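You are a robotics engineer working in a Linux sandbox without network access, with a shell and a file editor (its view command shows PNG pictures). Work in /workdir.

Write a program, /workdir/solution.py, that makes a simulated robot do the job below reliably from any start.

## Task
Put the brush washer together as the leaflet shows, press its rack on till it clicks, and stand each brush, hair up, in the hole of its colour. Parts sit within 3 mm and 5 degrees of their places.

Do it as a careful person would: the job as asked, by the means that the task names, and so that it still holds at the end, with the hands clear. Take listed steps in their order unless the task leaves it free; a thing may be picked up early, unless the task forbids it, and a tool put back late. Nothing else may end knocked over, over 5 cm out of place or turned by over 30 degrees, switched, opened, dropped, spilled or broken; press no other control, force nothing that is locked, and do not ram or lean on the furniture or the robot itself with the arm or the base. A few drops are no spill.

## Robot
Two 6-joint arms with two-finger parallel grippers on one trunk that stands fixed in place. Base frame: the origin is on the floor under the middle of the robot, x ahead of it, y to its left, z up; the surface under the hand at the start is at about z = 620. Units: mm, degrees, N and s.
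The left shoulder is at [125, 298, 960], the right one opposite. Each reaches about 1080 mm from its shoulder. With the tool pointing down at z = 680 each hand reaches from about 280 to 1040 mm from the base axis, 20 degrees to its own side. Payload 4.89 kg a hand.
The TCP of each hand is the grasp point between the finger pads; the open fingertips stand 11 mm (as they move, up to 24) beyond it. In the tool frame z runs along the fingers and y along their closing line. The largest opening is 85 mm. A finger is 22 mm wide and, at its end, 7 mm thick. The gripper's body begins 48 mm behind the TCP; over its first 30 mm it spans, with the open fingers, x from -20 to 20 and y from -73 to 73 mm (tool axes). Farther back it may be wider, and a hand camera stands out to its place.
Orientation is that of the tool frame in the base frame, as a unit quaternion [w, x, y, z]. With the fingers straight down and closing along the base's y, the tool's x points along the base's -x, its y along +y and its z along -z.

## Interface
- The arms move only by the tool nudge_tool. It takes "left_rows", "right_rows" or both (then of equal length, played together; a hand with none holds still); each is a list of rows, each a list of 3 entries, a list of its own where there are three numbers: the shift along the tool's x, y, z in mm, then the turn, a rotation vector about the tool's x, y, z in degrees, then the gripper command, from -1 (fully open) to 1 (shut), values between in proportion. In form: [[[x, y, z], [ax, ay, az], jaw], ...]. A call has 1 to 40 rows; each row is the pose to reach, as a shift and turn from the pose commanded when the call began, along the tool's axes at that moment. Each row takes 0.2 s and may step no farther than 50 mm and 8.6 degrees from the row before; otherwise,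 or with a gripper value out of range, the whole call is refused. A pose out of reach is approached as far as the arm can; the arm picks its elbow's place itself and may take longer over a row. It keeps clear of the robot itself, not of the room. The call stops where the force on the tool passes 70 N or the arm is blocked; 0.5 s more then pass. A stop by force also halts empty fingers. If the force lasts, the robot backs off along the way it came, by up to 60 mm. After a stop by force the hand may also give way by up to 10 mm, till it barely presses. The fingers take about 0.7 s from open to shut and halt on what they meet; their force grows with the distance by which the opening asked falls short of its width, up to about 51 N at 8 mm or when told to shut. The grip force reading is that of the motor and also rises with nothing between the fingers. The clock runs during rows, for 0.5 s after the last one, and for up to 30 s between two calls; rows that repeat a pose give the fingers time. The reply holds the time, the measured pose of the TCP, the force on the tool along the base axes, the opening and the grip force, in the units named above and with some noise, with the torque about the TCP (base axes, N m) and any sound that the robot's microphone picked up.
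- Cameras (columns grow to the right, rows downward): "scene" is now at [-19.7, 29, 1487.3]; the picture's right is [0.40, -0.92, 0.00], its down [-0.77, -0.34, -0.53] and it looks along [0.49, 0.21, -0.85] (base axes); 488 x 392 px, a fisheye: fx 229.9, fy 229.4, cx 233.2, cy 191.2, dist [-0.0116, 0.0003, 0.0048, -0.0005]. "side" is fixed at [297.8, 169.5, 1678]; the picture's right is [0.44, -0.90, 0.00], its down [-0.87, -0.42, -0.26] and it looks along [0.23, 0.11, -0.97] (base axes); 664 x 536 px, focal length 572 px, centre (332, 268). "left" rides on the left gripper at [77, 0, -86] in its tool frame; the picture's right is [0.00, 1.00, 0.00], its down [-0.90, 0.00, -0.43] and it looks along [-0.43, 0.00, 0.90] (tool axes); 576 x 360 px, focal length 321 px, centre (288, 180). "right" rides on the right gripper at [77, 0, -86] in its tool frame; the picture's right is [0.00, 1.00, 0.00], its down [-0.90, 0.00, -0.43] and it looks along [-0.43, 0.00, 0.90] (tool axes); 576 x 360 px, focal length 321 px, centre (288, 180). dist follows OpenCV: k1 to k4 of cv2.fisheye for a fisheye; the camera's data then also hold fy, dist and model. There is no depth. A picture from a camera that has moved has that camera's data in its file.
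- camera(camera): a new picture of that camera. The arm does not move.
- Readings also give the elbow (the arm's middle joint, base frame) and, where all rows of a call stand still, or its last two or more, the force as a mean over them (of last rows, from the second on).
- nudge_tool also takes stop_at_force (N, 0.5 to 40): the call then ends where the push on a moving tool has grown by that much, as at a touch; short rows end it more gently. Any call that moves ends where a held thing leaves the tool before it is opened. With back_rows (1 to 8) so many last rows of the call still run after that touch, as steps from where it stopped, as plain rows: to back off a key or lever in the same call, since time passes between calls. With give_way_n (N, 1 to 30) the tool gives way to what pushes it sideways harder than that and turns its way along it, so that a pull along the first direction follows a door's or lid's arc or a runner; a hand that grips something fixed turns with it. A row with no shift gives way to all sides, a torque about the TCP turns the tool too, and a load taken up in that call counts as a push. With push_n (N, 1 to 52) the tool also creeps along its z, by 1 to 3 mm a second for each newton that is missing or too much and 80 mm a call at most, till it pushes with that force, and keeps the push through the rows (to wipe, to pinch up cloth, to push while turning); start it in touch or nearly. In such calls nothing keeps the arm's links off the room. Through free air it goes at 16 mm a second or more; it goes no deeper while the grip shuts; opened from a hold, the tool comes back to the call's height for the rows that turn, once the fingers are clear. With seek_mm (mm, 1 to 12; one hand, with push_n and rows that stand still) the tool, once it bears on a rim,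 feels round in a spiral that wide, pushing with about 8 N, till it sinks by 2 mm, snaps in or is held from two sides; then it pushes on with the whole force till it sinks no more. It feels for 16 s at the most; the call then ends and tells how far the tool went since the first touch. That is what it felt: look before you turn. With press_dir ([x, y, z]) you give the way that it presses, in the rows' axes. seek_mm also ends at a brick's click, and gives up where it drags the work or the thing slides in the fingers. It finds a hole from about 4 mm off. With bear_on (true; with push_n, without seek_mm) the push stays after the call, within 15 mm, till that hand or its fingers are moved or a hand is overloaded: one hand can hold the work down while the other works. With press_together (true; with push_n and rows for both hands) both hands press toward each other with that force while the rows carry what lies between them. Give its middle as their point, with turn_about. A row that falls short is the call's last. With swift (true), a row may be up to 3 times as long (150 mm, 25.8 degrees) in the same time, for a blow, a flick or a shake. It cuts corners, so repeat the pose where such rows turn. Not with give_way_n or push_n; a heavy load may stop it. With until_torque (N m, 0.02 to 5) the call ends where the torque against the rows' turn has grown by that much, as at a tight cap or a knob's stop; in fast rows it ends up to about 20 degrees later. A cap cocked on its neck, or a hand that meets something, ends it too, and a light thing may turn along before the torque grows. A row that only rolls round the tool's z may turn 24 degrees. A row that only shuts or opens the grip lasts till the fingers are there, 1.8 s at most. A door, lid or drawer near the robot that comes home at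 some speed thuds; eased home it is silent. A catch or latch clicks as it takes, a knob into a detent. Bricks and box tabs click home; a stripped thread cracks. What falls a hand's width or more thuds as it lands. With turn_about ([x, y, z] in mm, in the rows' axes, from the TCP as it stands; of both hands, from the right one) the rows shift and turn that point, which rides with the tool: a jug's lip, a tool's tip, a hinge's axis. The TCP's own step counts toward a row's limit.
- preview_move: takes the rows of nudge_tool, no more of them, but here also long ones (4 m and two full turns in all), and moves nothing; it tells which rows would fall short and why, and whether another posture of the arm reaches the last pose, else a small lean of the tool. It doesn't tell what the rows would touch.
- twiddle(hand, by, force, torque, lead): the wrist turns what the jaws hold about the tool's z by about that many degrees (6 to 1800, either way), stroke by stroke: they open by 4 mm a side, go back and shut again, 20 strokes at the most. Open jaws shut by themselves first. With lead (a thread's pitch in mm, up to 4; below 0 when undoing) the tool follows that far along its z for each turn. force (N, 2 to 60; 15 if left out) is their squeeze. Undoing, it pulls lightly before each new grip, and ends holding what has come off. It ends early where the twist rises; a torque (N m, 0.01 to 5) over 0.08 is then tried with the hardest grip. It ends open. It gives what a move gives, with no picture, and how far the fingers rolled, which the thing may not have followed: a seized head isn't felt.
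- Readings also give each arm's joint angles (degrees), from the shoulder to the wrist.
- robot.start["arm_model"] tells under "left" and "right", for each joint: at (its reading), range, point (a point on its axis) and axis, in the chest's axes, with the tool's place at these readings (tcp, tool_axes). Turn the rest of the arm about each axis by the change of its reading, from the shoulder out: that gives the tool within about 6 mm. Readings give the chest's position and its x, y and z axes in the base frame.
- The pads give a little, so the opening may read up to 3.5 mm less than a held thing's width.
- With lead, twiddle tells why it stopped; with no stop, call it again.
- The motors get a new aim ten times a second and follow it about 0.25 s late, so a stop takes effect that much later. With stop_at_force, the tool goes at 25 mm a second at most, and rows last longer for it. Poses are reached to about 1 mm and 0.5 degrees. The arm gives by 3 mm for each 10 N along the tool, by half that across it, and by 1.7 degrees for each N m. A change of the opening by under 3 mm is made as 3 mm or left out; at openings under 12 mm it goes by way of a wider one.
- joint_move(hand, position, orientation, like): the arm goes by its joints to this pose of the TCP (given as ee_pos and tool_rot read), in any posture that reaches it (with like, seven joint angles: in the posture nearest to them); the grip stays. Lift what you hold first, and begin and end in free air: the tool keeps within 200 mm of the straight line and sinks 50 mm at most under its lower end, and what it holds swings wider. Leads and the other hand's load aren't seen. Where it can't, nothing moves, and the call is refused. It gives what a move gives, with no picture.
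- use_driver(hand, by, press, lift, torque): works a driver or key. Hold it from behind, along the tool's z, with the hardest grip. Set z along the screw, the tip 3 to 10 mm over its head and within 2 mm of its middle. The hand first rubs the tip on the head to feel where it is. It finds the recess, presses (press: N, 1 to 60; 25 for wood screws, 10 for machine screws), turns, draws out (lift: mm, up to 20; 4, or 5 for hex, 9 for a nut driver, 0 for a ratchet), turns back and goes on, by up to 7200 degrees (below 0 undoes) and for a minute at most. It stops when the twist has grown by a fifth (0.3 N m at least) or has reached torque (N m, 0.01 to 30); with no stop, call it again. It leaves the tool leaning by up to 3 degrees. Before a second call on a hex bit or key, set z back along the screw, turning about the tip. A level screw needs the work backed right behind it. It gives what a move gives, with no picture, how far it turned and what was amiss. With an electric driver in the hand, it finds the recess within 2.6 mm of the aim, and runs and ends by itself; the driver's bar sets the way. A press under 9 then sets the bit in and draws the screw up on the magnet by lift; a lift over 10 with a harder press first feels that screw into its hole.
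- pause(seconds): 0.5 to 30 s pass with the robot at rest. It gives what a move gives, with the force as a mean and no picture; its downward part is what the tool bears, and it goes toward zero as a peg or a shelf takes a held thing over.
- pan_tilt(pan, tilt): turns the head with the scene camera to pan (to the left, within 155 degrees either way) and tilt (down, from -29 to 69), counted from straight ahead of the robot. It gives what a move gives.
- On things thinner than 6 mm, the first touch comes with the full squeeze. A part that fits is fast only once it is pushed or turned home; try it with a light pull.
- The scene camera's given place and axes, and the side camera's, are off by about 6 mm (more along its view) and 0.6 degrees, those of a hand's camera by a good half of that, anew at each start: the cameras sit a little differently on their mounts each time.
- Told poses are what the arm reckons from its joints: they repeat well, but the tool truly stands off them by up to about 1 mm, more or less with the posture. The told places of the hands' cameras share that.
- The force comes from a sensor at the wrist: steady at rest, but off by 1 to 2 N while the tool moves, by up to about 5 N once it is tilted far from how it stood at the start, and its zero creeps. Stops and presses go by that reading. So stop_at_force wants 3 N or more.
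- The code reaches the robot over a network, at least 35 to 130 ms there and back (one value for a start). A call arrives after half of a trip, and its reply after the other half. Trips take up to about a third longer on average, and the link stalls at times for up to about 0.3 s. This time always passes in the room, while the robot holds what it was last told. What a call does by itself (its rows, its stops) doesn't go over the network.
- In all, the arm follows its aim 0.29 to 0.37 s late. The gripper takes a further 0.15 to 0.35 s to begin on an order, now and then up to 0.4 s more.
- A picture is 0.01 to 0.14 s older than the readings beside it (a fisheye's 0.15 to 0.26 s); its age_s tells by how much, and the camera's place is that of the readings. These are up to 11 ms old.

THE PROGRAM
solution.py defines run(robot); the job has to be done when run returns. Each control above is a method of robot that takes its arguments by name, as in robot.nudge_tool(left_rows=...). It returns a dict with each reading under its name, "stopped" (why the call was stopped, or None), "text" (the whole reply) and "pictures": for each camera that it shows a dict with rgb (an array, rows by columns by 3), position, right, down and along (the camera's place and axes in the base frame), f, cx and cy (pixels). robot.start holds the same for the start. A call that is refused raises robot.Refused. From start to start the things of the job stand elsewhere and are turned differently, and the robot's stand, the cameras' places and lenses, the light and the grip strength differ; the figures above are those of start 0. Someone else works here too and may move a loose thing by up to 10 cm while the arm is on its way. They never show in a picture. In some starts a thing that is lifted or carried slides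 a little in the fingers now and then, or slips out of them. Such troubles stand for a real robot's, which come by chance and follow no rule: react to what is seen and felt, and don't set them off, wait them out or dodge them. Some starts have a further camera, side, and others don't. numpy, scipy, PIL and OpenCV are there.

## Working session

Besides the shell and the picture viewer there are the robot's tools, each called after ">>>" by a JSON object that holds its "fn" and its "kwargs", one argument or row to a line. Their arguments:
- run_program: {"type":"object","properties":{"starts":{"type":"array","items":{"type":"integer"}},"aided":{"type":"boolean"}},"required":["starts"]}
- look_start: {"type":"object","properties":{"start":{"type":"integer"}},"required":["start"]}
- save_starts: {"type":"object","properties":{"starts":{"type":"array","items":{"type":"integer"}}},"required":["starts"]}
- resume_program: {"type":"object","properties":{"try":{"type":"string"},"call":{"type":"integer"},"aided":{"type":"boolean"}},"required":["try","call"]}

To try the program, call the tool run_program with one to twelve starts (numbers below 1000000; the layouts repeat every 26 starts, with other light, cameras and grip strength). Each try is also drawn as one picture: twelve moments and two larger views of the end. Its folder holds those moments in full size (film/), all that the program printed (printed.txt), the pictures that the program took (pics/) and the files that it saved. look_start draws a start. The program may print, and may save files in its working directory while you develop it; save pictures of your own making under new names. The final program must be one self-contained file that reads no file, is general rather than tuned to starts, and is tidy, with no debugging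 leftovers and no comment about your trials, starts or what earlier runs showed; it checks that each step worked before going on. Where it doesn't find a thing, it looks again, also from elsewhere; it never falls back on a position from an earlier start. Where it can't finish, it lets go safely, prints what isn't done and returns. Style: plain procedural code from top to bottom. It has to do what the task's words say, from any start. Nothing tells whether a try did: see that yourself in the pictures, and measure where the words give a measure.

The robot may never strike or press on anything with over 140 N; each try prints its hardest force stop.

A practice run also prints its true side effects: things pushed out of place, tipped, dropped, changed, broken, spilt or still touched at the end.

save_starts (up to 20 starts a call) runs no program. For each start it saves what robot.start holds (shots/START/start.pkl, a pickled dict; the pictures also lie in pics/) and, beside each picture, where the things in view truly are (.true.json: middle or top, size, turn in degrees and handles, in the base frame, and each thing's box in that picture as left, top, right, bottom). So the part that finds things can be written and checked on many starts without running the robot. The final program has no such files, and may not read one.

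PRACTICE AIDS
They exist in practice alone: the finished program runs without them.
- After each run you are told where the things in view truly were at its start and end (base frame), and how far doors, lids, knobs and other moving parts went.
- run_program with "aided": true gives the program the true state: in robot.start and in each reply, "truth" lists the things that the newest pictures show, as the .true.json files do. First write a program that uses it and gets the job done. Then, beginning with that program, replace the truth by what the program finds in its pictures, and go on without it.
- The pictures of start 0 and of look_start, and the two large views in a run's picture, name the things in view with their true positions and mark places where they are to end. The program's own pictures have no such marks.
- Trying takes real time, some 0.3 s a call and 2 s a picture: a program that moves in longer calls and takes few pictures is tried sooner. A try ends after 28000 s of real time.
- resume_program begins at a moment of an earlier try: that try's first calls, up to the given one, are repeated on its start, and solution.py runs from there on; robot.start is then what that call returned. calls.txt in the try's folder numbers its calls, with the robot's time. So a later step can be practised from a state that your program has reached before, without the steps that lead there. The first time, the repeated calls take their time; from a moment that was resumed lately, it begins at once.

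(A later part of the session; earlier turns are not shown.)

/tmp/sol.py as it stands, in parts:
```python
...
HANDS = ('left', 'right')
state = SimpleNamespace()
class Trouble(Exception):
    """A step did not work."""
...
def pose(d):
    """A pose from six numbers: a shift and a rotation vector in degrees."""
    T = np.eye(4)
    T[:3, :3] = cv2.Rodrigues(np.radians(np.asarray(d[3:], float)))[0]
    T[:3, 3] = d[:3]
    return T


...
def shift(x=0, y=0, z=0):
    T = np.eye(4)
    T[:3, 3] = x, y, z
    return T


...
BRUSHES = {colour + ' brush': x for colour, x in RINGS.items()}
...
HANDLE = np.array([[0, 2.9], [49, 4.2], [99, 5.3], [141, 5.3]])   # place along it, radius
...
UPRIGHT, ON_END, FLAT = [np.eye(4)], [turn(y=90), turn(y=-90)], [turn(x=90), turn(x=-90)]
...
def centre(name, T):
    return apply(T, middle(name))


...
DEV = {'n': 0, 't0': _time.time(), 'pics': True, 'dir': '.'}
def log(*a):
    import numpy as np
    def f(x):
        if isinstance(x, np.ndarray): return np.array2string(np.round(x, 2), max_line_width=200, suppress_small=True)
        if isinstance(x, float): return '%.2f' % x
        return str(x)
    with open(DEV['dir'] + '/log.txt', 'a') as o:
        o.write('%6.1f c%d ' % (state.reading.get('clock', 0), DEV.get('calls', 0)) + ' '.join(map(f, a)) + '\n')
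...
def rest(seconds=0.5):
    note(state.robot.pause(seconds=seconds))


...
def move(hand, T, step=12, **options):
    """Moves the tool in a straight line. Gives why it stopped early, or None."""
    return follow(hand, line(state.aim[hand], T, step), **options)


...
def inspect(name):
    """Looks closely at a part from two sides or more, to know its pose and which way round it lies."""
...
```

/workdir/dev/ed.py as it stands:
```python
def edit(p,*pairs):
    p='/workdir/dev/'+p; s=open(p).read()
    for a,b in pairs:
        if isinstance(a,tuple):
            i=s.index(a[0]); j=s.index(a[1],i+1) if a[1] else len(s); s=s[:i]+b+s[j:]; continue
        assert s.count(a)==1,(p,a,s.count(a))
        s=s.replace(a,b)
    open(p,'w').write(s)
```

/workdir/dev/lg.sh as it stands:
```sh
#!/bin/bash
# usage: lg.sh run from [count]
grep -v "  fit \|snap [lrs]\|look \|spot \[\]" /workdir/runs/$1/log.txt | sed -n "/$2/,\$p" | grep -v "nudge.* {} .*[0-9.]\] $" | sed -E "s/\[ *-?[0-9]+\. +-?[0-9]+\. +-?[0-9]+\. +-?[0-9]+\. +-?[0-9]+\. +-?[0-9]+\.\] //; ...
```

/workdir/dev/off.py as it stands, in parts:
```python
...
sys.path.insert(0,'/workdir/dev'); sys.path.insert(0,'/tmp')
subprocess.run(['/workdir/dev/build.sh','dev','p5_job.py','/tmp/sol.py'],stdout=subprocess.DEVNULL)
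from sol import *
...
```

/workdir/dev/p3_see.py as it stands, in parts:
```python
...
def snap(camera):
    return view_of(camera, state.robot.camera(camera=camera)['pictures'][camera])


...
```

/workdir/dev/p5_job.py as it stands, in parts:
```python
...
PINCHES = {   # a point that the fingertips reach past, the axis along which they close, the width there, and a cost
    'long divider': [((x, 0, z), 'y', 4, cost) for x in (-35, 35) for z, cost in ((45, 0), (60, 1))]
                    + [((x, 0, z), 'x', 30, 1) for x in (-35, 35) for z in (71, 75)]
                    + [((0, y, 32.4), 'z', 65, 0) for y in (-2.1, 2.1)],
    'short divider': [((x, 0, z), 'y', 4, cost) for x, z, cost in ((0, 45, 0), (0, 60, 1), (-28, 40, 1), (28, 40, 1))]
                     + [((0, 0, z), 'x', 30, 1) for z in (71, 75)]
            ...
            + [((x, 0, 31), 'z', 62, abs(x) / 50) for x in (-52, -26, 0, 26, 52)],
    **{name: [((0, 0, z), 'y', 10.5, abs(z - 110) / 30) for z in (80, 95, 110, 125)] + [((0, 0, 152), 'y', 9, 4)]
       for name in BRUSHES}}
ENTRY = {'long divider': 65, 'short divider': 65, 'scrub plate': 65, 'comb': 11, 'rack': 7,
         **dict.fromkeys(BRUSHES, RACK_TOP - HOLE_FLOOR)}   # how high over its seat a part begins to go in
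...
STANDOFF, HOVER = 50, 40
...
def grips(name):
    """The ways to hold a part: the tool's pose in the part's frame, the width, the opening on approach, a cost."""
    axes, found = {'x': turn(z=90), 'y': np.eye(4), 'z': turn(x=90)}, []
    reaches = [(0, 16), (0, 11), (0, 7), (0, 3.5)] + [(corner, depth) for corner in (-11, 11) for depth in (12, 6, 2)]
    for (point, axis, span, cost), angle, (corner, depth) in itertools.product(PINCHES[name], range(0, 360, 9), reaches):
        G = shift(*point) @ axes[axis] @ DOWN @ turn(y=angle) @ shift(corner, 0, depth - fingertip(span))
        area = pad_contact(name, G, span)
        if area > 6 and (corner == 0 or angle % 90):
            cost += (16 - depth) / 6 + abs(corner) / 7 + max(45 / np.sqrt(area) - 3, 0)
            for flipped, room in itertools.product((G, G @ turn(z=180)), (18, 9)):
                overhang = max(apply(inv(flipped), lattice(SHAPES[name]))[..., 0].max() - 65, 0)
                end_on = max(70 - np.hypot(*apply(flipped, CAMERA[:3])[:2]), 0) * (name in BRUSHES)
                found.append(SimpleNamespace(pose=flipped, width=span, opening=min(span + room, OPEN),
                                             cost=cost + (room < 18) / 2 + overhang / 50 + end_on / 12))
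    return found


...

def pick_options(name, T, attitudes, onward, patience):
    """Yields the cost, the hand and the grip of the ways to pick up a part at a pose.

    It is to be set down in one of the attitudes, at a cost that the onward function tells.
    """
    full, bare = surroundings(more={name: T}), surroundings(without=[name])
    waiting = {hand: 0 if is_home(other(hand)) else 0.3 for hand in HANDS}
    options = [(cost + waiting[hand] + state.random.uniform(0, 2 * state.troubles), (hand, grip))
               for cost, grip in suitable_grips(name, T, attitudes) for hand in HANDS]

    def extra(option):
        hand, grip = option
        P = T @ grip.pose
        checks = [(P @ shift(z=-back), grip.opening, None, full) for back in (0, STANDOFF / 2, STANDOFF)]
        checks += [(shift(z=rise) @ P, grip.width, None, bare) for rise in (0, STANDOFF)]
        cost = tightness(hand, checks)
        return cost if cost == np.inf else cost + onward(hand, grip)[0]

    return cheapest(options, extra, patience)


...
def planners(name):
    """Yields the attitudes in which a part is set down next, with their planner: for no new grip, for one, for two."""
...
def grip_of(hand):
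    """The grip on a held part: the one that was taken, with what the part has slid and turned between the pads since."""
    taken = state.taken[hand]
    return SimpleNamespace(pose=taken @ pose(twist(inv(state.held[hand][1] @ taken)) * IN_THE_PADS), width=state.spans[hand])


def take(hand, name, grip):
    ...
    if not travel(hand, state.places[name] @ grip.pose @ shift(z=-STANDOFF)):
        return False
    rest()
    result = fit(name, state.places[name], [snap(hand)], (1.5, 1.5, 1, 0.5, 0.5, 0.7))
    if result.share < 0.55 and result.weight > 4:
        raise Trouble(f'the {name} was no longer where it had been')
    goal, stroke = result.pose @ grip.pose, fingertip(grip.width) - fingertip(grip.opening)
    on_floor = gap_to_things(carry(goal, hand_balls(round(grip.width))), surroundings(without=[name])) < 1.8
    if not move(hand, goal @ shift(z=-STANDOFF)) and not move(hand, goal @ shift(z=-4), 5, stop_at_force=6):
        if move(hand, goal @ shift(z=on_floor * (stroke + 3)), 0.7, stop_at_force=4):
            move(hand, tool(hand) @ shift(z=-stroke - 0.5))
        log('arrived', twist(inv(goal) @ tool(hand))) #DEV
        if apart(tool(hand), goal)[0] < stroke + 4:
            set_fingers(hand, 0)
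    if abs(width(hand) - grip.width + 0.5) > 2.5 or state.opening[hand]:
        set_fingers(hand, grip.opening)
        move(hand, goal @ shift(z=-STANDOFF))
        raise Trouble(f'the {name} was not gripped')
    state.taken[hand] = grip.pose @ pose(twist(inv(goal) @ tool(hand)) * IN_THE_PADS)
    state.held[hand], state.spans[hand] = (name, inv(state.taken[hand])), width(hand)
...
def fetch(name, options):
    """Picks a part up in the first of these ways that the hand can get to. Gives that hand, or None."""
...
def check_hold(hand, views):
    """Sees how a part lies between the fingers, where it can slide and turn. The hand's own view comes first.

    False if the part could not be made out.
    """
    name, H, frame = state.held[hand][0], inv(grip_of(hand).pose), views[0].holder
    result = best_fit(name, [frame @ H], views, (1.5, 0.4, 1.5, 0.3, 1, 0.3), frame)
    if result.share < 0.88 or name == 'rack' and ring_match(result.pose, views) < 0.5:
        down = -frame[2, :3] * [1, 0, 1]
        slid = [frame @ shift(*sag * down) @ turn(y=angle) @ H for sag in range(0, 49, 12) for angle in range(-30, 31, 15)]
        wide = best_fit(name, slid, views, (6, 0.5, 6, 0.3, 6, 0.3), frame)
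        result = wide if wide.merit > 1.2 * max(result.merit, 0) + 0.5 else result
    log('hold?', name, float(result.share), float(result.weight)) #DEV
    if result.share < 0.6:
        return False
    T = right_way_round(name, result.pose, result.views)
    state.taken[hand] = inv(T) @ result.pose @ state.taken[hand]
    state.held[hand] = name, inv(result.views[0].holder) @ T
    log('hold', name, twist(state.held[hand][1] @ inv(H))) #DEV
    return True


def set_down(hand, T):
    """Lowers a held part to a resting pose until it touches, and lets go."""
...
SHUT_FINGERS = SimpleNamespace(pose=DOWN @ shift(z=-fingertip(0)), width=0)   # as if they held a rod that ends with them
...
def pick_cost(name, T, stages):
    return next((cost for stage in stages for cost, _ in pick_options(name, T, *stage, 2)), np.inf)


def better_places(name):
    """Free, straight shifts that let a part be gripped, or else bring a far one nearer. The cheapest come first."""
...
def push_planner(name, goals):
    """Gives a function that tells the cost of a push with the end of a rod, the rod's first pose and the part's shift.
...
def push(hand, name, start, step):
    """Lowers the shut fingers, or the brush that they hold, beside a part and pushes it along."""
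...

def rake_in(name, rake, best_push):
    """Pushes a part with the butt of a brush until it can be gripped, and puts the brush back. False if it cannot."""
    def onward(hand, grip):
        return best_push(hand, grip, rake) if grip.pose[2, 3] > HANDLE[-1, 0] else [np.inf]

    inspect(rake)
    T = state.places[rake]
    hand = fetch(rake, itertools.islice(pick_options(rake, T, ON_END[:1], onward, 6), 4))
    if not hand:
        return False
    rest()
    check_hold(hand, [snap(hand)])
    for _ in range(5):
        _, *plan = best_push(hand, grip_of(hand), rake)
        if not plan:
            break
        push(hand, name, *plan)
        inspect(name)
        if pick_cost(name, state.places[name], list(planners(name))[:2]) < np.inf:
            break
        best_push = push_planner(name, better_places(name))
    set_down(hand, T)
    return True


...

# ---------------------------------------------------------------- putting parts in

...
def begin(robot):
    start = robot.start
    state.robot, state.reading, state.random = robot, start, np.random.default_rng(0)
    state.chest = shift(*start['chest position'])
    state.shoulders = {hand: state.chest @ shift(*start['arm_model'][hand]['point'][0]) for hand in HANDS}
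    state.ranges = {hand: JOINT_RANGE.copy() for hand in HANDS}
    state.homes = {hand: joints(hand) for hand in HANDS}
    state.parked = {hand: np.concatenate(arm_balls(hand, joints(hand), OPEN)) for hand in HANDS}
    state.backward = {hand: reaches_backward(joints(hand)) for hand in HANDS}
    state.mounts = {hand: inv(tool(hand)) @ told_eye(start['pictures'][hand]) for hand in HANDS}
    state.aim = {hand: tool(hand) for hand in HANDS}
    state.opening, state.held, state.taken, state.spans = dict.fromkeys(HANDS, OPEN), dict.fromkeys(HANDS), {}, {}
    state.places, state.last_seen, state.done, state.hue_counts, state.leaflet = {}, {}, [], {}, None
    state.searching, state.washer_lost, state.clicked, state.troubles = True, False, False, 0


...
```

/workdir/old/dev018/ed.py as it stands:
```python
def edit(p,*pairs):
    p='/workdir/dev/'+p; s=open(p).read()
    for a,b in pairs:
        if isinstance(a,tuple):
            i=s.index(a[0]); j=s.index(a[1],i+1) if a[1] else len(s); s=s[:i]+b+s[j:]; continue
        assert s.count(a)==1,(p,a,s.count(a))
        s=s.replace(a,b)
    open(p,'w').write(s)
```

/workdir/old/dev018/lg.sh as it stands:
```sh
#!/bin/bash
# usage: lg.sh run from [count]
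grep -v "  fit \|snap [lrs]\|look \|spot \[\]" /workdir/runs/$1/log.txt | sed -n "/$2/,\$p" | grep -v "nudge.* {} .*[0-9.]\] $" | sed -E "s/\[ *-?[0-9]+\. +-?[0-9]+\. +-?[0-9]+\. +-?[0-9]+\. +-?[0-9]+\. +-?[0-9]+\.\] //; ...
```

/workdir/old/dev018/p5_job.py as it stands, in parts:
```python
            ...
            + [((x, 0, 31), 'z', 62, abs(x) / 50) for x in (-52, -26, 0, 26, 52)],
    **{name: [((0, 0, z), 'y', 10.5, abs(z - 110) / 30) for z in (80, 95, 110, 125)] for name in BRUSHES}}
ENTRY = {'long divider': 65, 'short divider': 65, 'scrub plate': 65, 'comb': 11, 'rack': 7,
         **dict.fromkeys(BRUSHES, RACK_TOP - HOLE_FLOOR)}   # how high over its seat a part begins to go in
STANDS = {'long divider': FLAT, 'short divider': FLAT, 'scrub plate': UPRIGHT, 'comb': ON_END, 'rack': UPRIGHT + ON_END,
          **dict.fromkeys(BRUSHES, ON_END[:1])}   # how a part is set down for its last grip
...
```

```bash
cd /workdir/dev; cat > e1.py <<'E'
from ed import edit
edit('p5_job.py',
('''    **{name: [((0, 0, z), 'y', 10.5, abs(z - 110) / 30) for z in (80, 95, 110, 125)] + [((0, 0, 152), 'y', 9, 4)]
       for name in BRUSHES}}
''','''    **{name: [((0, 0, z), 'y', 10.5, abs(z - 110) / 30) for z in (80, 95, 110, 125)] for name in BRUSHES}}
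RAKE = 'green brush'   # its ferrule is round, so it can be held there to push things with its butt
PINCHES[RAKE].append(((0, 0, 152), 'y', 9, 6))
'''),
('end_on / 12','end_on / 30'),
('''    options = [(cost + waiting[hand] + state.random.uniform(0, 2 * state.troubles), (hand, grip))
               for cost, grip in suitable_grips(name, T, attitudes) for hand in HANDS]
''','''    options = [(cost + mistrust(name, grip) + waiting[hand] + state.random.uniform(0, 2 * state.troubles), (hand, grip))
               for cost, grip in suitable_grips(name, T, attitudes) for hand in HANDS]
'''),
('''def pick_options(name''','''def mistrust(name, grip):
    """A cost for a grip that is like those that have failed."""
    return sum(4 for part, G in state.misses if part == name and np.abs(G - grip.pose).max(0) @ [1, 1, 1, 0.05] < 1.5)


def pick_options(name'''),
('''        move(hand, goal @ shift(z=-STANDOFF))
        raise Trouble(f'the {name} was not gripped')
''','''        move(hand, goal @ shift(z=-STANDOFF))
        state.misses.append((name, grip.pose))
        raise Trouble(f'the {name} was not gripped')
'''),
(('def rake_in(name, rake, best_push):','# ---------------------------------------------------------------- putting parts in'),
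'''def rake_in(name, best_push):
    """Pushes a part with the butt of a brush until it can be gripped, and puts the brush back. False if it cannot."""
    def onward(hand, grip):
        return best_push(hand, grip, RAKE) if grip.pose[2, 3] > HANDLE[-1, 0] else [np.inf]

    inspect(RAKE)
    T = state.places[RAKE]
    hand = fetch(RAKE, itertools.islice(pick_options(RAKE, T, ON_END[:1], onward, 6), 4))
    if not hand:
        return False
    rest()
    check_hold(hand, [snap(hand)])
    for _ in range(5):
        _, *plan = best_push(hand, grip_of(hand), RAKE)
        if not plan:
            break
        push(hand, name, *plan)
        inspect(name)
        if pick_cost(name, state.places[name], list(planners(name))[:2]) < np.inf:
            break
        best_push = push_planner(name, better_places(name))
    set_down(hand, T)
    return True


def bring_within_reach(name):
    """Pushes a part that cannot be gripped where it is: with the shut fingers, or, if they do badly, with a brush."""
    goals = better_places(name)
    best_push = push_planner(name, goals)
    cost, *plan, hand = min(([*best_push(hand, SHUT_FINGERS), hand] for hand in HANDS), key=lambda entry: entry[0])
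    log('bare push', hand, float(cost), [round(float(goal[0]), 1) for goal in goals[:12]]) #DEV
    if goals and name != RAKE and cost > goals[0][0] + 8 and rake_in(name, best_push):
        return
    if not plan:
        raise Trouble(f'there was no way to pick up the {name}')
    push(hand, name, *plan)


'''),
('''state.hue_counts, state.leaflet = {}, {}, [], {}, None''','''state.hue_counts, state.leaflet = {}, {}, [], {}, None
    state.misses = []'''))
E
python3 e1.py; cd ..; dev/lg.sh 026_start199 "===== comb" 150 180 | grep -v "seated?\|nudge\|washer\|hold"; dev/lg.sh 026_start196 "===== scrub" 150 180 | grep -v "seated?\|nudge\|washer\|hold" | sed '/===== comb/,$d'
```

```text
 591.6 c210 ===== comb
 623.0 c217 inspect comb 1 0.89 [-72.7 143.05 0.58 -0.1 -0.95 178.33]
 637.2 c221 inspect comb 2 0.92 [-73.04 143.27 0.59 0.24 -0.58 178.42]
 637.2 c221 bare push left inf [4.9, 5.1, 5.1, 5.2, 5.3, 5.5, 5.8, 6.1, 6.2, 6.2, 6.4, 6.7]
 679.9 c225 inspect green brush 1 1.00 [-129.4 -330.92 20.12 0.78 91.52 -0.77]
 698.7 c229 inspect green brush 2 1.00 [-129.62 -330.6 20.22 0.1 90.09 -0.1 ]
 698.7 c229 pick green brush left 11.56 [ -8.49 0. 152. 127.28 0. 127.28] 27
 737.8 c238 arrived [-0.14 0. -0.26 -0. 0.08 -0.14]
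 743.6 c242 push left comb [-77.55 126.22 2.68 3.39 79.95 -4.04] [-12.44 21.68 0. ]
 743.6 c242 way left 7 25
 780.3 c250 way left 4 25
 788.3 c253 inspect comb 1 0.59 [-97.83 131.36 45.72 37. -30.5 -11.77]
 788.3 c253 way left 2 25
 818.2 c257 inspect comb 2 0.95 [-73.14 142.25 1.59 -0.3 -0.05 -1.78]
 818.2 c257 push left comb [-77.7 125.35 1.67 3.05 71.95 -4.2 ] [-14.93 26.02 0. ]
 818.2 c257 way left 4 25
 870.4 c263 way left 4 25
 890.7 c268 inspect comb 1 0.85 [-73.2 142.09 -1.16 0.11 0.44 -2.03]
 890.7 c268 way left 4 25
 931.9 c273 inspect comb 2 0.85 [-73.08 142.9 0.28 0.17 0.07 -1.69]
 931.9 c273 push left comb [-77.58 125.98 0.35 3.05 71.95 -4.2 ] [-14.93 26.02 0. ]
 931.9 c273 way left 4 25
 980.0 c278 way left 4 25
1000.4 c283 inspect comb 1 0.94 [-72.96 142.43 -0.52 0.23 -0.59 178.33]
1000.4 c283 way left 4 25
1040.2 c288 inspect comb 2 0.89 [-72.93 142.82 0.08 0.14 -0.37 178.34]
1040.2 c288 push left comb [-77.48 125.67 2.28 3.39 79.95 -4.04] [-12.44 21.68 0. ]
1040.2 c288 way left 3 25
1086.1 c293 way left 4 25
1106.1 c298 inspect comb 1 0.88 [-73.15 142.76 0.1 0.51 0.29 -1.82]
1106.1 c298 way left 4 25
1140.5 c303 inspect comb 2 0.91 [-73. 142.86 0.46 0.28 0.07 -1.68]
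1140.5 c303 push left comb [-77.5 125.93 0.52 3.05 71.95 -4.2 ] [-14.93 26.02 0. ]
1140.5 c303 way left 4 25
1188.7 c308 way left 4 25
1209.0 c313 inspect comb 1 0.89 [-72.16 146.48 0.16 0.48 -0.08 -3.11]
1209.0 c313 way left 4 25
1242.6 c318 inspect comb 2 0.88 [-72.23 146.77 0.28 0.81 -0.03 -3.18]
1242.6 c318 way left 4 25
1303.5 c326 stood [11.59 0.5 -0.41 0.14 0.15 0.01]
1322.2 c334 inspect comb 1 0.92 [-72.25 146.05 0.27 -0.1 -0.05 -3.04]
1346.1 c339 inspect comb 2 0.93 [-72.29 146.57 0.45 0.61 -0. -3.09]
1346.1 c339 bare push left 7.91 [4.7, 4.7, 4.8, 5.3, 5.4, 5.6, 5.6, 5.8, 5.8, 5.8, 6.2, 6.6]
1346.1 c339 push left comb [-89.28 116.99 8.25 2.79 32.42 78.18] [-7.69 29. 0. ]
1406.9 c349 inspect comb 1 0.86 [-67. 171.64 0.01 -0.01 0.11 -0.67]
1422.0 c353 inspect comb 2 0.88 [-66.93 171.87 0.37 -0.06 0.07 -0.63]
1422.0 c353 pick comb left 4.50 [ 5.4 0. 29.62 -0. -162. -0. ] 26
1435.1 c360 arrived [ 0.53 0.37 -0.32 0.26 -0.09 -0.15]
1439.8 c362 goal comb 0 0.82 0
1439.8 c362 way left 4 25
1457.9 c370 offset [-0.04 -0.11 50.79 0.64 0.06 -0.2 ]
1462.8 c375 offset [ 0.18 0. 16.14 0.27 -0.11 0.26]
1464.8 c376 offset [ 0.14 0.17 13.77 -0.02 0.23 -0.06]
1468.8 c377 down [ 0.14 0.51 3.17 0.07 0.19 -0.19]
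1471.1 c378 seated [-0.36 0.44 -0.53 0.07 0.19 -0.19]
1477.0 c384 left comb 0.93 117.25
1477.0 c384 ===== rack
1506.4 c391 inspect rack 1 1.00 [ 159.52 -220.7 18.16 -66.25 -73.87 73.54]
1519.6 c395 inspect rack 2 0.98 [ 159.34 -220.51 18.08 72.2 -64.82 -64.74]
1519.6 c395 pick rack left 17.97 [ -4.43 6.1 31. -34.65 106.65 -106.65] 80
1563.1 c402 arrived [ 0.42 0.62 -0.61 -0.01 0.1 0.05]
1568.0 c405 goal rack 1 12.52 [ 156. -150. 75. -127.28 0. 127.28]
1568.0 c405 way left 5 25
1604.0 c411 stood [-1.04 0.17 -0.13 0.04 -0.26 -0.15]
1620.5 c418 inspect rack 1 0.95 [ 155.9 -150.24 76.05 -126.93 0.65 126.91]
1630.9 c421 inspect rack 2 0.96 [ 155.8 -150.59 75.81 -126.9 0.48 127.11]
1630.9 c421 pick rack left 10.01 [ 24.76 0. 63.8 166.3 0. 68.88] 52
1652.3 c428 arrived [-0.16 0.75 0.59 -0.24 0.04 0.29]
1657.3 c431 goal rack 0 2.02 0
1657.3 c431 way left 3 25
1682.0 c440 offset [ 2.27 0.42 45.99 0.12 -1.01 -0.36]
1686.8 c445 offset [ 0.08 -0.26 12.45 -0.11 0.08 0.17]
1688.7 c446 offset [ 0.01 -0.2 9.95 -0.11 0.08 0.17]
1692.2 c447 down [-0.11 -0.7 2.08 -0.36 0.14 0.11]
 320.8 c129 ===== scrub plate
 342.0 c135 inspect scrub plate 1 0.98 [ 66.42 414.31 0.18 -0.24 -0.16 -126.17]
 345.5 c138 inspect scrub plate 2 0.98 [ 66.58 414.27 0.36 -0.09 -0.3 -126.17]
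 345.5 c138 bare push left inf [15.4, 15.4, 15.6, 15.7, 15.8, 16.0, 16.1, 16.1, 16.2, 16.4, 16.4, 17.0]
 382.9 c141 inspect green brush 1 0.97 [-128.68 -331.55 21.1 -1.16 92.29 1.17]
 399.1 c145 inspect green brush 2 0.98 [-129.51 -331.18 20.02 -0.02 89.85 -0.01]
 399.1 c145 pick green brush right 25.36 [-12.02 0. 158.12 0. 117. 0. ] 27
 430.1 c152 arrived [ 0.16 0.56 0.03 -0.24 0.06 -0.16]
 435.8 c156 push right scrub plate [114.58 418.15 18.02 78.84 24.93 -45.43] [-85. 0.13 0. ]
 435.8 c156 way right 7 25
 464.1 c162 way right 4 25
 474.8 c166 inspect scrub plate 1 0.94 [ -12.13 422.11 -0.21 -0.13 -0.36 -126.17]
 474.8 c166 way right 2 25
 479.3 c169 inspect scrub plate 2 0.87 [ -12.03 422.25 -0.13 -0.1 -0.35 -126.09]
 479.3 c169 push right scrub plate [ 28.18 460.88 16.97 64.72 33.76 -30.14] [-82.14 -21.87 0. ]
 479.3 c169 way right 4 25
 533.3 c175 way right 4 25
 542.0 c178 inspect scrub plate 1 0.92 [ -86.56 409.16 0.13 -0.2 -0.19 -135.08]
 542.0 c178 way right 2 25
 548.7 c181 inspect scrub plate 2 0.89 [ -86.82 409.17 0.09 -0.07 -0.17 -135.03]
 548.7 c181 push right scrub plate [-74.97 444.73 17.14 44.22 40.58 -4.45] [-24.79 -24.71 0. ]
 548.7 c181 way right 4 25
 599.9 c187 way right 4 25
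 608.2 c190 inspect scrub plate 1 0.93 [-104.21 391.1 0.64 -0.21 -0.48 -145.8 ]
 608.2 c190 way right 2 25
 619.7 c194 inspect scrub plate 2 0.89 [-104.35 391.19 0.5 -0.38 -0.42 -145.81]
 619.7 c194 way right 3 25
 642.2 c201 stood [ 1.35 -0.32 0.03 -0.33 0.13 0.27]
 662.0 c209 inspect scrub plate 1 0.93 [-104.04 391.45 0.03 0.02 -0.35 -145.89]
 677.0 c213 inspect scrub plate 2 0.94 [-104.34 391.21 0.22 -0.14 -0.35 -145.86]
 677.0 c213 pick scrub plate right 6.68 [ -4.15 26.4 81.08 -0. -153. -0. ] 24
 712.3 c222 arrived [-0.1 -0.53 -0.25 -0.46 0.04 0.04]
 716.9 c224 way right 4 25
 734.4 c230 stood [ -0.36 -0.09 -12.34 0.01 -0.14 0.27]
 753.5 c238 inspect scrub plate 1 0.91 [ -23.55 350.02 0.18 -0.01 -0.35 -149.97]
 761.9 c241 inspect scrub plate 2 0.90 [ -23.4 349.98 0.17 -0.09 -0.33 -150.09]
 761.9 c241 pick scrub plate right 14.04 [ 14.81 26.4 69.81 -166.3 -0. 68.88] 24
 773.4 c245 TROUBLE the scrub plate was no longer where it had been
 783.0 c250 inspect scrub plate 1 0.96 [ 27.88 367.55 0.12 -0.03 -0.17 -149.43]
 799.9 c253 inspect scrub plate 2 0.94 [ 27.13 367.45 0.55 -0.21 -0.11 -149.29]
 799.9 c253 pick scrub plate right 16.60 [ 23.65 26.4 53.09 -166.3 -0. 68.88] 24
 817.5 c260 arrived [-0.08 -0.63 0.34 0.02 -0.28 -0.08]
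 821.9 c262 goal scrub plate 1 7.25 [-75. 375. 0. 0. 0. 180.]
 821.9 c262 way right 4 25
 834.9 c268 stood [ 0.33 -0.15 0.86 -0.09 -0.19 0.27]
 847.5 c275 inspect scrub plate 1 0.94 [-75.62 374.81 0.25 0.49 0.34 179.93]
 857.0 c278 inspect scrub plate 2 0.93 [-75.64 375.13 0.02 -0.1 0.19 179.85]
 857.0 c278 pick scrub plate right 4.86 [ 0. 29.97 72.01 112.24 112.24 -26.95] 46
 868.5 c285 arrived [ 0.31 -0.11 0.13 0.05 -0.07 -0.04]
 873.5 c287 goal scrub plate 0 0.85 0
 873.5 c287 way right 4 25
 892.3 c295 offset [ 0.31 0.38 106.65 -0.12 0.16 -0.19]
 897.2 c300 offset [-0.17 -0. 71.51 -0.23 0.23 -0.18]
 899.4 c301 offset [-0.18 -0.1 68.81 -0.23 0.23 -0.18]
 906.6 c303 down [ 0.07 0.24 11.53 0.13 -0.17 0.24]
 911.5 c304 seated [-0.37 0.03 0.64 0.29 0.34 0.29]
 917.1 c310 left scrub plate 0.97 40.39
```

```bash
cd /workdir; dev/lg.sh 026_start199 "c238 arrived" 60 180 | grep -v "seated?\|washer\|inspect\|way l"; sed -n '/c242 push/,/c250/p' runs/026_start199/log.txt | grep nudge | cut -c1-200
```

```text
 737.8 c238 arrived [-0.14 0. -0.26 -0. 0.08 -0.14]
 742.5 c240 nudge left 11 F30 off 0.10 0.10 [ 0.5 0.7 -0.5] 9.10 
 743.6 c242 hold? green brush 0.91 6.79
 743.6 c242 hold green brush [-6.9 0.51 29.34 -0.13 7.5 -0.12]
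 743.6 c242 push left comb [-77.55 126.22 2.68 3.39 79.95 -4.04] [-12.44 21.68 0. ]
 773.4 c247 nudge left 14 F5 off 0.50 0.30 [ 1.3 0.1 -0.2] 9.10 
 775.8 c248 nudge left 8 F5 off 0.30 0.20 [ 1.1 0. -1. ] 9.10 
 780.3 c250 nudge left 13 F10 off 0.50 0.10 [ 1.3 0.1 -1.6] 9.10 
 818.2 c257 push left comb [-77.7 125.35 1.67 3.05 71.95 -4.2 ] [-14.93 26.02 0. ]
 863.1 c260 nudge left 14 F5 off 0.60 0.20 [ 1.2 0.3 -0.7] 8.40 
 865.9 c261 nudge left 10 F5 off 0.40 0.20 [ 1.6 0.4 -0.2] 8.40 
 870.4 c263 nudge left 13 F10 off 0.40 0.10 [ 0.5 0. -0.9] 8.40 
 931.9 c273 push left comb [-77.58 125.98 0.35 3.05 71.95 -4.2 ] [-14.93 26.02 0. ]
 972.7 c275 nudge left 14 F5 off 0.30 0.20 [ 1.1 0.8 -0.2] 8.00 
 975.5 c276 nudge left 10 F5 off 0.60 0.30 [ 1.5 0.5 -0.7] 8.00 
 980.0 c278 nudge left 13 F10 off 0.20 0.40 [ 1.3 -0.1 -1.2] 8.00 
1040.2 c288 push left comb [-77.48 125.67 2.28 3.39 79.95 -4.04] [-12.44 21.68 0. ]
1079.2 c290 nudge left 14 F5 off 0.90 0.30 [ 0.6 0.3 -0.7] 8.00 
1081.6 c291 nudge left 8 F5 off 0.50 0.30 [ 0.7 0.5 -1.1] 8.00 
1086.1 c293 nudge left 13 F10 off 0.80 0.20 [ 1.1 0.4 -0.9] 8.00 
1140.5 c303 push left comb [-77.5 125.93 0.52 3.05 71.95 -4.2 ] [-14.93 26.02 0. ]
1181.3 c305 nudge left 14 F5 off 0.30 0.30 [ 1.2 0.4 -0.2] 7.60 
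1184.1 c306 nudge left 10 F5 off 0.10 0.30 [ 1.5 -0.2 -0.6] 7.60 
1188.7 c308 nudge left 13 F10 off 0.70 0.20 [ 0.9 0.9 -1.7] 7.60 
1292.5 c323 hold? green brush 0.83 3.00
1292.5 c323 hold green brush [ 0.25 -0.13 -0.6 0.03 -30.23 0.02]
1297.8 c325 nudge left 8 F5 off 0.40 0.20 [ 1.8 0.9 -1.1] 7.60 
1303.5 c326 nudge left 25 F4 off 0.30 0.20 [ 1.9 1.2 -0.1] 7.60 
1303.5 c326 stood [11.59 0.5 -0.41 0.14 0.15 0.01]
1346.1 c339 bare push left 7.91 [4.7, 4.7, 4.8, 5.3, 5.4, 5.6, 5.6, 5.8, 5.8, 5.8, 6.2, 6.6]
 752.8 c243 nudge left 30 {} off 0.40 0.20 [ 0.5  0.2 -1.2] 9.10 [-12.  32. 111. 151.  84. -37.] 
 759.5 c244 nudge left 30 {} off 0.60 0.30 [ 1.2 -0.4 -1. ] 9.10 [-22.  20. 127. 155.  80.  61.] 
 765.5 c245 nudge left 26 {} off 0.40 0.20 [ 1.1  0.  -0.4] 9.10 [-46.  19. 137. 174.  87. 147.] 
 769.9 c246 nudge left 18 {} off 0.50 0.30 [ 1.2  0.5 -0.9] 9.10 [-52.  22. 145. 169.  89. 168.] 
 773.4 c247 nudge left 14 {'stop_at_force': 5} off 0.50 0.30 [ 1.3  0.1 -0.2] 9.10 [-52.  31. 144. 178.  89. 168.] 
 775.8 c248 nudge left 8 {'stop_at_force': 5} off 0.30 0.20 [ 1.1  0.  -1. ] 9.10 [-57.  31. 144. 178.  89. 163.] 
 776.9 c249 nudge left 2 {} off 0.50 0.10 [ 1.   0.4 -1.2] 9.10 [-56.  31. 144. 178.  89. 164.] 
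 780.3 c250 nudge left 13 {'stop_at_force': 10} off 0.50 0.10 [ 1.3  0.1 -1.6] 9.10 [-56.  18. 144. 164.  89. 164.] 
```

```bash
cd /workdir/dev; cat > e1.py <<'E'
from ed import edit
edit('p5_job.py',
('wide.merit > 1.2 * max(result.merit, 0) + 0.5','wide.merit > 1.1 * max(result.merit, 0) + 2.5'),
('''        push(hand, name, *plan)
        inspect(name)
        if pick_cost(name, state.places[name], list(planners(name))[:2]) < np.inf:
            break
''','''        before = centre(name, state.places[name])
        push(hand, name, *plan)
        inspect(name)
        missed = np.linalg.norm(centre(name, state.places[name]) - before) < 3
        if missed or pick_cost(name, state.places[name], list(planners(name))[:2]) < np.inf:
            break
'''),
('''    rest()
    check_hold(hand, [snap(hand)])
    for _ in range(5):
''','''    for _ in range(5):
'''))
E
python3 e1.py; grep -h TROUBLE ../runs/02*/log.txt | sed -E 's/.*TROUBLE //; s/(long divider|short divider|scrub plate|comb|rack|[a-z]+ brush)/X/' | sort | uniq -c | sort -rn; cat t_drop.py
```

```text
     17 the X could not be made out
     14 the X slipped out of the fingers
     10 there was no way to pick up the X
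     10 the X was not gripped
      8 there was no free place for the X
      5 the X did not go in
      4 the X was no longer where it had been
      3 row 1 steps farther than a row can; nothing moved
      2 the X could not be brought to a free place
      2 the X could not be brought over its place
      1 the left hand could not get down beside the X
      1 the X found no way in
import sys; sys.path.insert(0,'/workdir/dev')
from t_plan import *
rng=np.random.default_rng(int(sys.argv[1])); names=sys.argv[2].split(',')
def drop(name):
    home=centre(name,state.places[name]); bare=surroundings(without=[name])
    atts=[A for A in RESTS[name] if A is not UPRIGHT[0] or name in('rack','scrub plate')]
    if name in('comb','rack'): atts=[A for A in atts if A is not ON_END[0]]
    for k in range(2000):
        n=rng.integers(len(atts)); A=atts[n]
        d=rng.normal(0,35+k/20,2); c=apply(inv(state.board),home)[:2]+d
        on=(np.abs(c)<BOARD[0,1,:2]).all()
        T=state.board@shift(*c,0 if on else -9)@turn(z=rng.uniform(0,360))@resting(name,A)
        if c[0]>-190 and abs(c[1])<480 and gap_to_things(carry(shift(z=6)@T,part_balls(name)),bare)>1: return T,c,n
for s in map(int,sys.argv[3:]):
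  setup(s)
  for name in STEPS:
    if name.split()[0] in names and name in state.places:
      for rep in range(2):
        keep=state.places[name]; T,c,n=drop(name); state.places[name]=T; t0=time.time(); r=None
        for lvl,(stage,pat) in enumerate(zip(planners(name),(40,8,2))):
            r=next(pick_options(name,T,*stage,pat),None)
            if r: break
        if r:
            h,g=r[1]; print(s,name,c.round().astype(int),'att',n,'lvl',lvl,h,'%.1f'%r[0],'slant %d/%d'%(slant(T@g.pose),slant(g.pose)),'w',g.width,'area',pad_contact(name,g.pose,g.width),'%.0fs'%(time.time()-t0),flush=True)
        else: print(s,name,c.round().astype(int),'att',n,'NONE','%.0fs'%(time.time()-t0),flush=True)
        state.places[name]=keep
    state.places[name]=seats(name)[0][0]
```

```bash
cd /workdir/dev; (timeout 560 python3 t_drop.py 5 long,short,scrub,comb 3 6 10 16 21 7 4 > /tmp/pa.txt 2>&1 &) ; sleep 3; timeout 550 python3 t_drop.py 6 long,short,scrub,comb 1 24 13 14 22 20 19 > /tmp/pb.txt 2>&1; sleep 8; cat /tmp/pa.txt /tmp/pb.txt | cut -c1-160
```

```text
3 long divider [148 195] att 0 lvl 0 right 16.2 slant 45/44 w 30 area 27.0 2s
3 long divider [149 273] att 1 lvl 1 right 33.9 slant 0/90 w 65 area 121.5 4s
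3 short divider [-38 335] att 0 lvl 0 right 22.2 slant 36/53 w 30 area 15.75 1s
3 short divider [153 234] att 0 NONE 2s
3 scrub plate [ 54 440] att 2 NONE 3s
3 scrub plate [  5 356] att 0 lvl 0 right 1.6 slant 0/0 w 28 area 225.0 0s
3 comb [-145  158] att 0 lvl 1 right 20.6 slant 54/90 w 30 area 58.5 9s
3 comb [-158  177] att 0 lvl 1 right 22.4 slant 37/90 w 30 area 31.5 8s
6 long divider [109 322] att 0 lvl 0 right 22.6 slant 36/53 w 30 area 15.75 0s
6 long divider [141 272] att 1 NONE 1s
6 short divider [  7 154] att 0 NONE 3s
6 short divider [  4 154] att 0 NONE 3s
6 scrub plate [ -2 387] att 0 lvl 0 right 5.8 slant 36/36 w 28 area 182.25 1s
6 scrub plate [-52 420] att 0 lvl 0 right 5.5 slant 27/27 w 28 area 198.0 0s
6 comb [-115  378] att 0 lvl 1 right 19.2 slant 54/90 w 30 area 58.5 9s
6 comb [-129  347] att 0 lvl 1 right 22.1 slant 54/90 w 30 area 27.0 12s
10 long divider [150 241] att 1 lvl 0 left 22.6 slant 44/45 w 30 area 13.5 2s
10 long divider [139 267] att 0 lvl 0 left 15.1 slant 45/44 w 30 area 27.0 2s
10 short divider [  7 322] att 0 NONE 9s
10 short divider [-42 165] att 0 lvl 1 left 47.5 slant 27/63 w 30 area 20.25 7s
10 scrub plate [ 33 416] att 2 NONE 3s
10 scrub plate [-49 424] att 1 lvl 1 left 13.2 slant 47/54 w 28 area 112.5 4s
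10 comb [-146  237] att 0 lvl 1 left 16.1 slant 45/90 w 30 area 128.25 13s
10 comb [-163  176] att 0 lvl 1 left 21.6 slant 37/90 w 30 area 157.5 11s
16 long divider [155 226] att 1 lvl 0 left 13.9 slant 44/45 w 30 area 45.0 1s
16 long divider [146 255] att 0 lvl 1 left 21.6 slant 0/90 w 65 area 128.25 13s
16 short divider [-74 252] att 0 lvl 0 left 22.0 slant 54/35 w 30 area 9.0 0s
16 short divider [-54 254] att 0 lvl 1 left 48.5 slant 45/90 w 65 area 13.5 8s
16 scrub plate [ 12 369] att 0 lvl 0 left 2.8 slant 0/0 w 28 area 225.0 1s
16 scrub plate [ 72 326] att 2 NONE 5s
16 comb [-24 414] att 0 lvl 1 left 17.2 slant 54/90 w 30 area 92.25 18s
16 comb [-88 431] att 0 lvl 1 left 17.0 slant 54/90 w 30 area 85.5 12s
21 long divider [138 277] att 0 NONE 2s
21 long divider [152 215] att 1 lvl 0 right 21.5 slant 44/45 w 30 area 13.5 1s
21 short divider [ 58 239] att 0 NONE 3s
21 short divider [140 255] att 0 NONE 1s
21 scrub plate [  7 405] att 1 lvl 1 right 18.3 slant 47/54 w 28 area 112.5 2s
21 scrub plate [-16 385] att 0 lvl 0 right 3.0 slant 18/18 w 28 area 220.5 1s
21 comb [-138  222] att 0 lvl 1 right 17.6 slant 37/90 w 30 area 128.25 16s
21 comb [-136  139] att 0 lvl 1 right 22.5 slant 37/90 w 30 area 31.5 16s
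7 long divider [135 264] att 1 lvl 1 left 35.8 slant 9/90 w 65 area 24.75 5s
7 long divider [142 205] att 0 lvl 1 left 26.7 slant 18/90 w 65 area 47.25 5s
7 short divider [-31 366] att 0 lvl 1 left 34.6 slant 0/90 w 65 area 67.5 8s
7 short divider [146 247] att 0 lvl 1 left 35.9 slant 0/90 w 65 area 67.5 12s
7 scrub plate [ 49 432] att 0 lvl 0 left 1.6 slant 0/0 w 28 area 225.0 1s
7 scrub plate [ 76 422] att 1 lvl 2 left 18.9 slant 2/99 w 28 area 128.25 5s
7 comb [-155  197] att 0 lvl 1 left 21.6 slant 45/90 w 30 area 22.5 13s
7 comb [-103  241] att 0 lvl 1 left 21.1 slant 45/90 w 30 area 22.5 12s
4 long divider [159 197] att 0 lvl 0 right 15.2 slant 45/44 w 30 area 27.0 1s
4 long divider [129 190] att 0 lvl 1 right 30.9 slant 8/81 w 30 area 38.25 8s
4 short divider [-73 239] att 0 lvl 0 right 22.6 slant 36/53 w 30 area 13.5 1s
4 short divider [-70 257] att 0 NONE 3s
4 scrub plate [  8 312] att 2 NONE 2s
4 scrub plate [ 47 359] att 1 NONE 1s
4 comb [-143  400] att 0 lvl 1 right 22.5 slant 54/90 w 30 area 27.0 15s
4 comb [-165  288] att 0 lvl 1 right 16.6 slant 45/90 w 30 area 126.0 10s
1 long divider [141 277] att 0 NONE 3s
1 long divider [140 356] att 1 NONE 1s
1 short divider [126 240] att 0 NONE 3s
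1 short divider [-15 152] att 0 NONE 2s
1 scrub plate [-16 387] att 0 lvl 0 right 5.4 slant 18/18 w 6 area 542.25 2s
1 scrub plate [ 67 387] att 2 NONE 1s
1 comb [-155  158] att 0 lvl 1 right 13.9 slant 45/90 w 30 area 193.5 10s
1 comb [-128  263] att 0 lvl 1 right 17.0 slant 54/90 w 30 area 92.25 9s
24 long divider [159 287] att 0 NONE 2s
24 long divider [127 274] att 0 lvl 1 right 28.6 slant 18/90 w 65 area 47.25 3s
24 short divider [-73 257] att 0 lvl 1 right 36.7 slant 0/90 w 65 area 67.5 5s
24 short divider [-65 243] att 0 lvl 0 right 21.2 slant 45/44 w 30 area 13.5 1s
24 scrub plate [ 23 388] att 2 NONE 1s
24 scrub plate [ 13 412] att 0 lvl 0 right 5.4 slant 18/18 w 6 area 542.25 1s
24 comb [-18 135] att 0 NONE 18s
24 comb [ 50 148] att 0 lvl 2 right 34.7 slant 13/90 w 30 area 94.5 38s
13 long divider [139 267] att 1 lvl 1 left 35.7 slant 9/90 w 65 area 24.75 11s
13 long divider [150 230] att 1 lvl 1 left 33.8 slant 0/90 w 65 area 121.5 7s
13 short divider [-50 175] att 0 lvl 1 left 35.9 slant 0/90 w 65 area 67.5 11s
13 short divider [157 242] att 0 lvl 0 left 20.8 slant 54/35 w 30 area 9.0 0s
13 scrub plate [ 52 356] att 1 lvl 2 left 18.5 slant 2/99 w 28 area 128.25 5s
13 scrub plate [-12 364] att 2 NONE 4s
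13 comb [-142  295] att 0 lvl 1 left 21.9 slant 45/90 w 30 area 33.75 14s
13 comb [-66 287] att 0 lvl 1 left 20.9 slant 45/90 w 30 area 22.5 6s
14 long divider [161 232] att 1 lvl 0 right 23.1 slant 35/54 w 30 area 13.5 0s
14 long divider [144 263] att 0 NONE 2s
14 short divider [-58 333] att 0 NONE 2s
14 short divider [-69 248] att 0 lvl 0 right 21.2 slant 45/44 w 30 area 13.5 1s
14 scrub plate [ 46 436] att 0 NONE 7s
14 scrub plate [ 34 404] att 0 NONE 3s
14 comb [-115  132] att 0 lvl 1 right 18.3 slant 45/90 w 30 area 157.5 13s
14 comb [-75 142] att 0 lvl 1 right 22.8 slant 37/90 w 30 area 33.75 12s
22 long divider [137 163] att 1 lvl 1 left 36.9 slant 9/90 w 65 area 24.75 16s
22 long divider [157 251] att 1 lvl 1 left 34.0 slant 0/90 w 65 area 121.5 17s
22 short divider [-58 249] att 0 lvl 1 left 36.2 slant 0/90 w 65 area 67.5 11s
22 short divider [-74 248] att 0 lvl 0 left 22.1 slant 36/53 w 30 area 13.5 1s
22 scrub plate [-40 420] att 2 NONE 2s
22 scrub plate [-86 380] att 1 lvl 0 left 23.2 slant 56/45 w 28 area 22.5 1s
22 comb [136 370] att 0 lvl 1 left 20.7 slant 45/90 w 30 area 22.5 14s
22 comb [133 409] att 0 lvl 1 left 16.6 slant 45/90 w 30 area 128.25 12s
20 long divider [149 248] att 0 NONE 3s
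20 long divider [164 273] att 0 NONE 3s
20 short divider [ 98 356] att 0 NONE 2s
20 short divider [-125  237] att 0 NONE 10s
20 scrub plate [-90 414] att 0 lvl 0 right 4.9 slant 9/9 w 6 area 542.25 2s
20 scrub plate [-41 413] att 0 lvl 0 right 5.9 slant 18/18 w 6 area 542.25 2s
20 comb [-103  149] att 0 lvl 1 right 19.1 slant 37/90 w 30 area 155.25 18s
20 comb [-106  145] att 0 lvl 1 right 22.9 slant 37/90 w 30 area 33.75 6s
19 long divider [153 269] att 0 lvl 0 left 12.4 slant 54/35 w 30 area 40.5 0s
19 long divider [-15 343] att 1 lvl 1 left 33.4 slant 0/90 w 65 area 121.5 10s
19 short divider [  6 155] att 0 lvl 1 left 43.8 slant 54/90 w 65 area 11.25 10s
19 short divider [-83 233] att 0 lvl 1 left 46.6 slant 53/90 w 65 area 11.25 3s
19 scrub plate [-105  393] att 1 lvl 1 left 18.3 slant 56/45 w 28 area 45.0 2s
19 scrub plate [-82 434] att 0 lvl 0 left 3.9 slant 18/18 w 28 area 220.5 1s
19 comb [-140  121] att 0 lvl 1 left 24.6 slant 54/90 w 30 area 27.0 6s
19 comb [-150  158] att 0 NONE 19s
```

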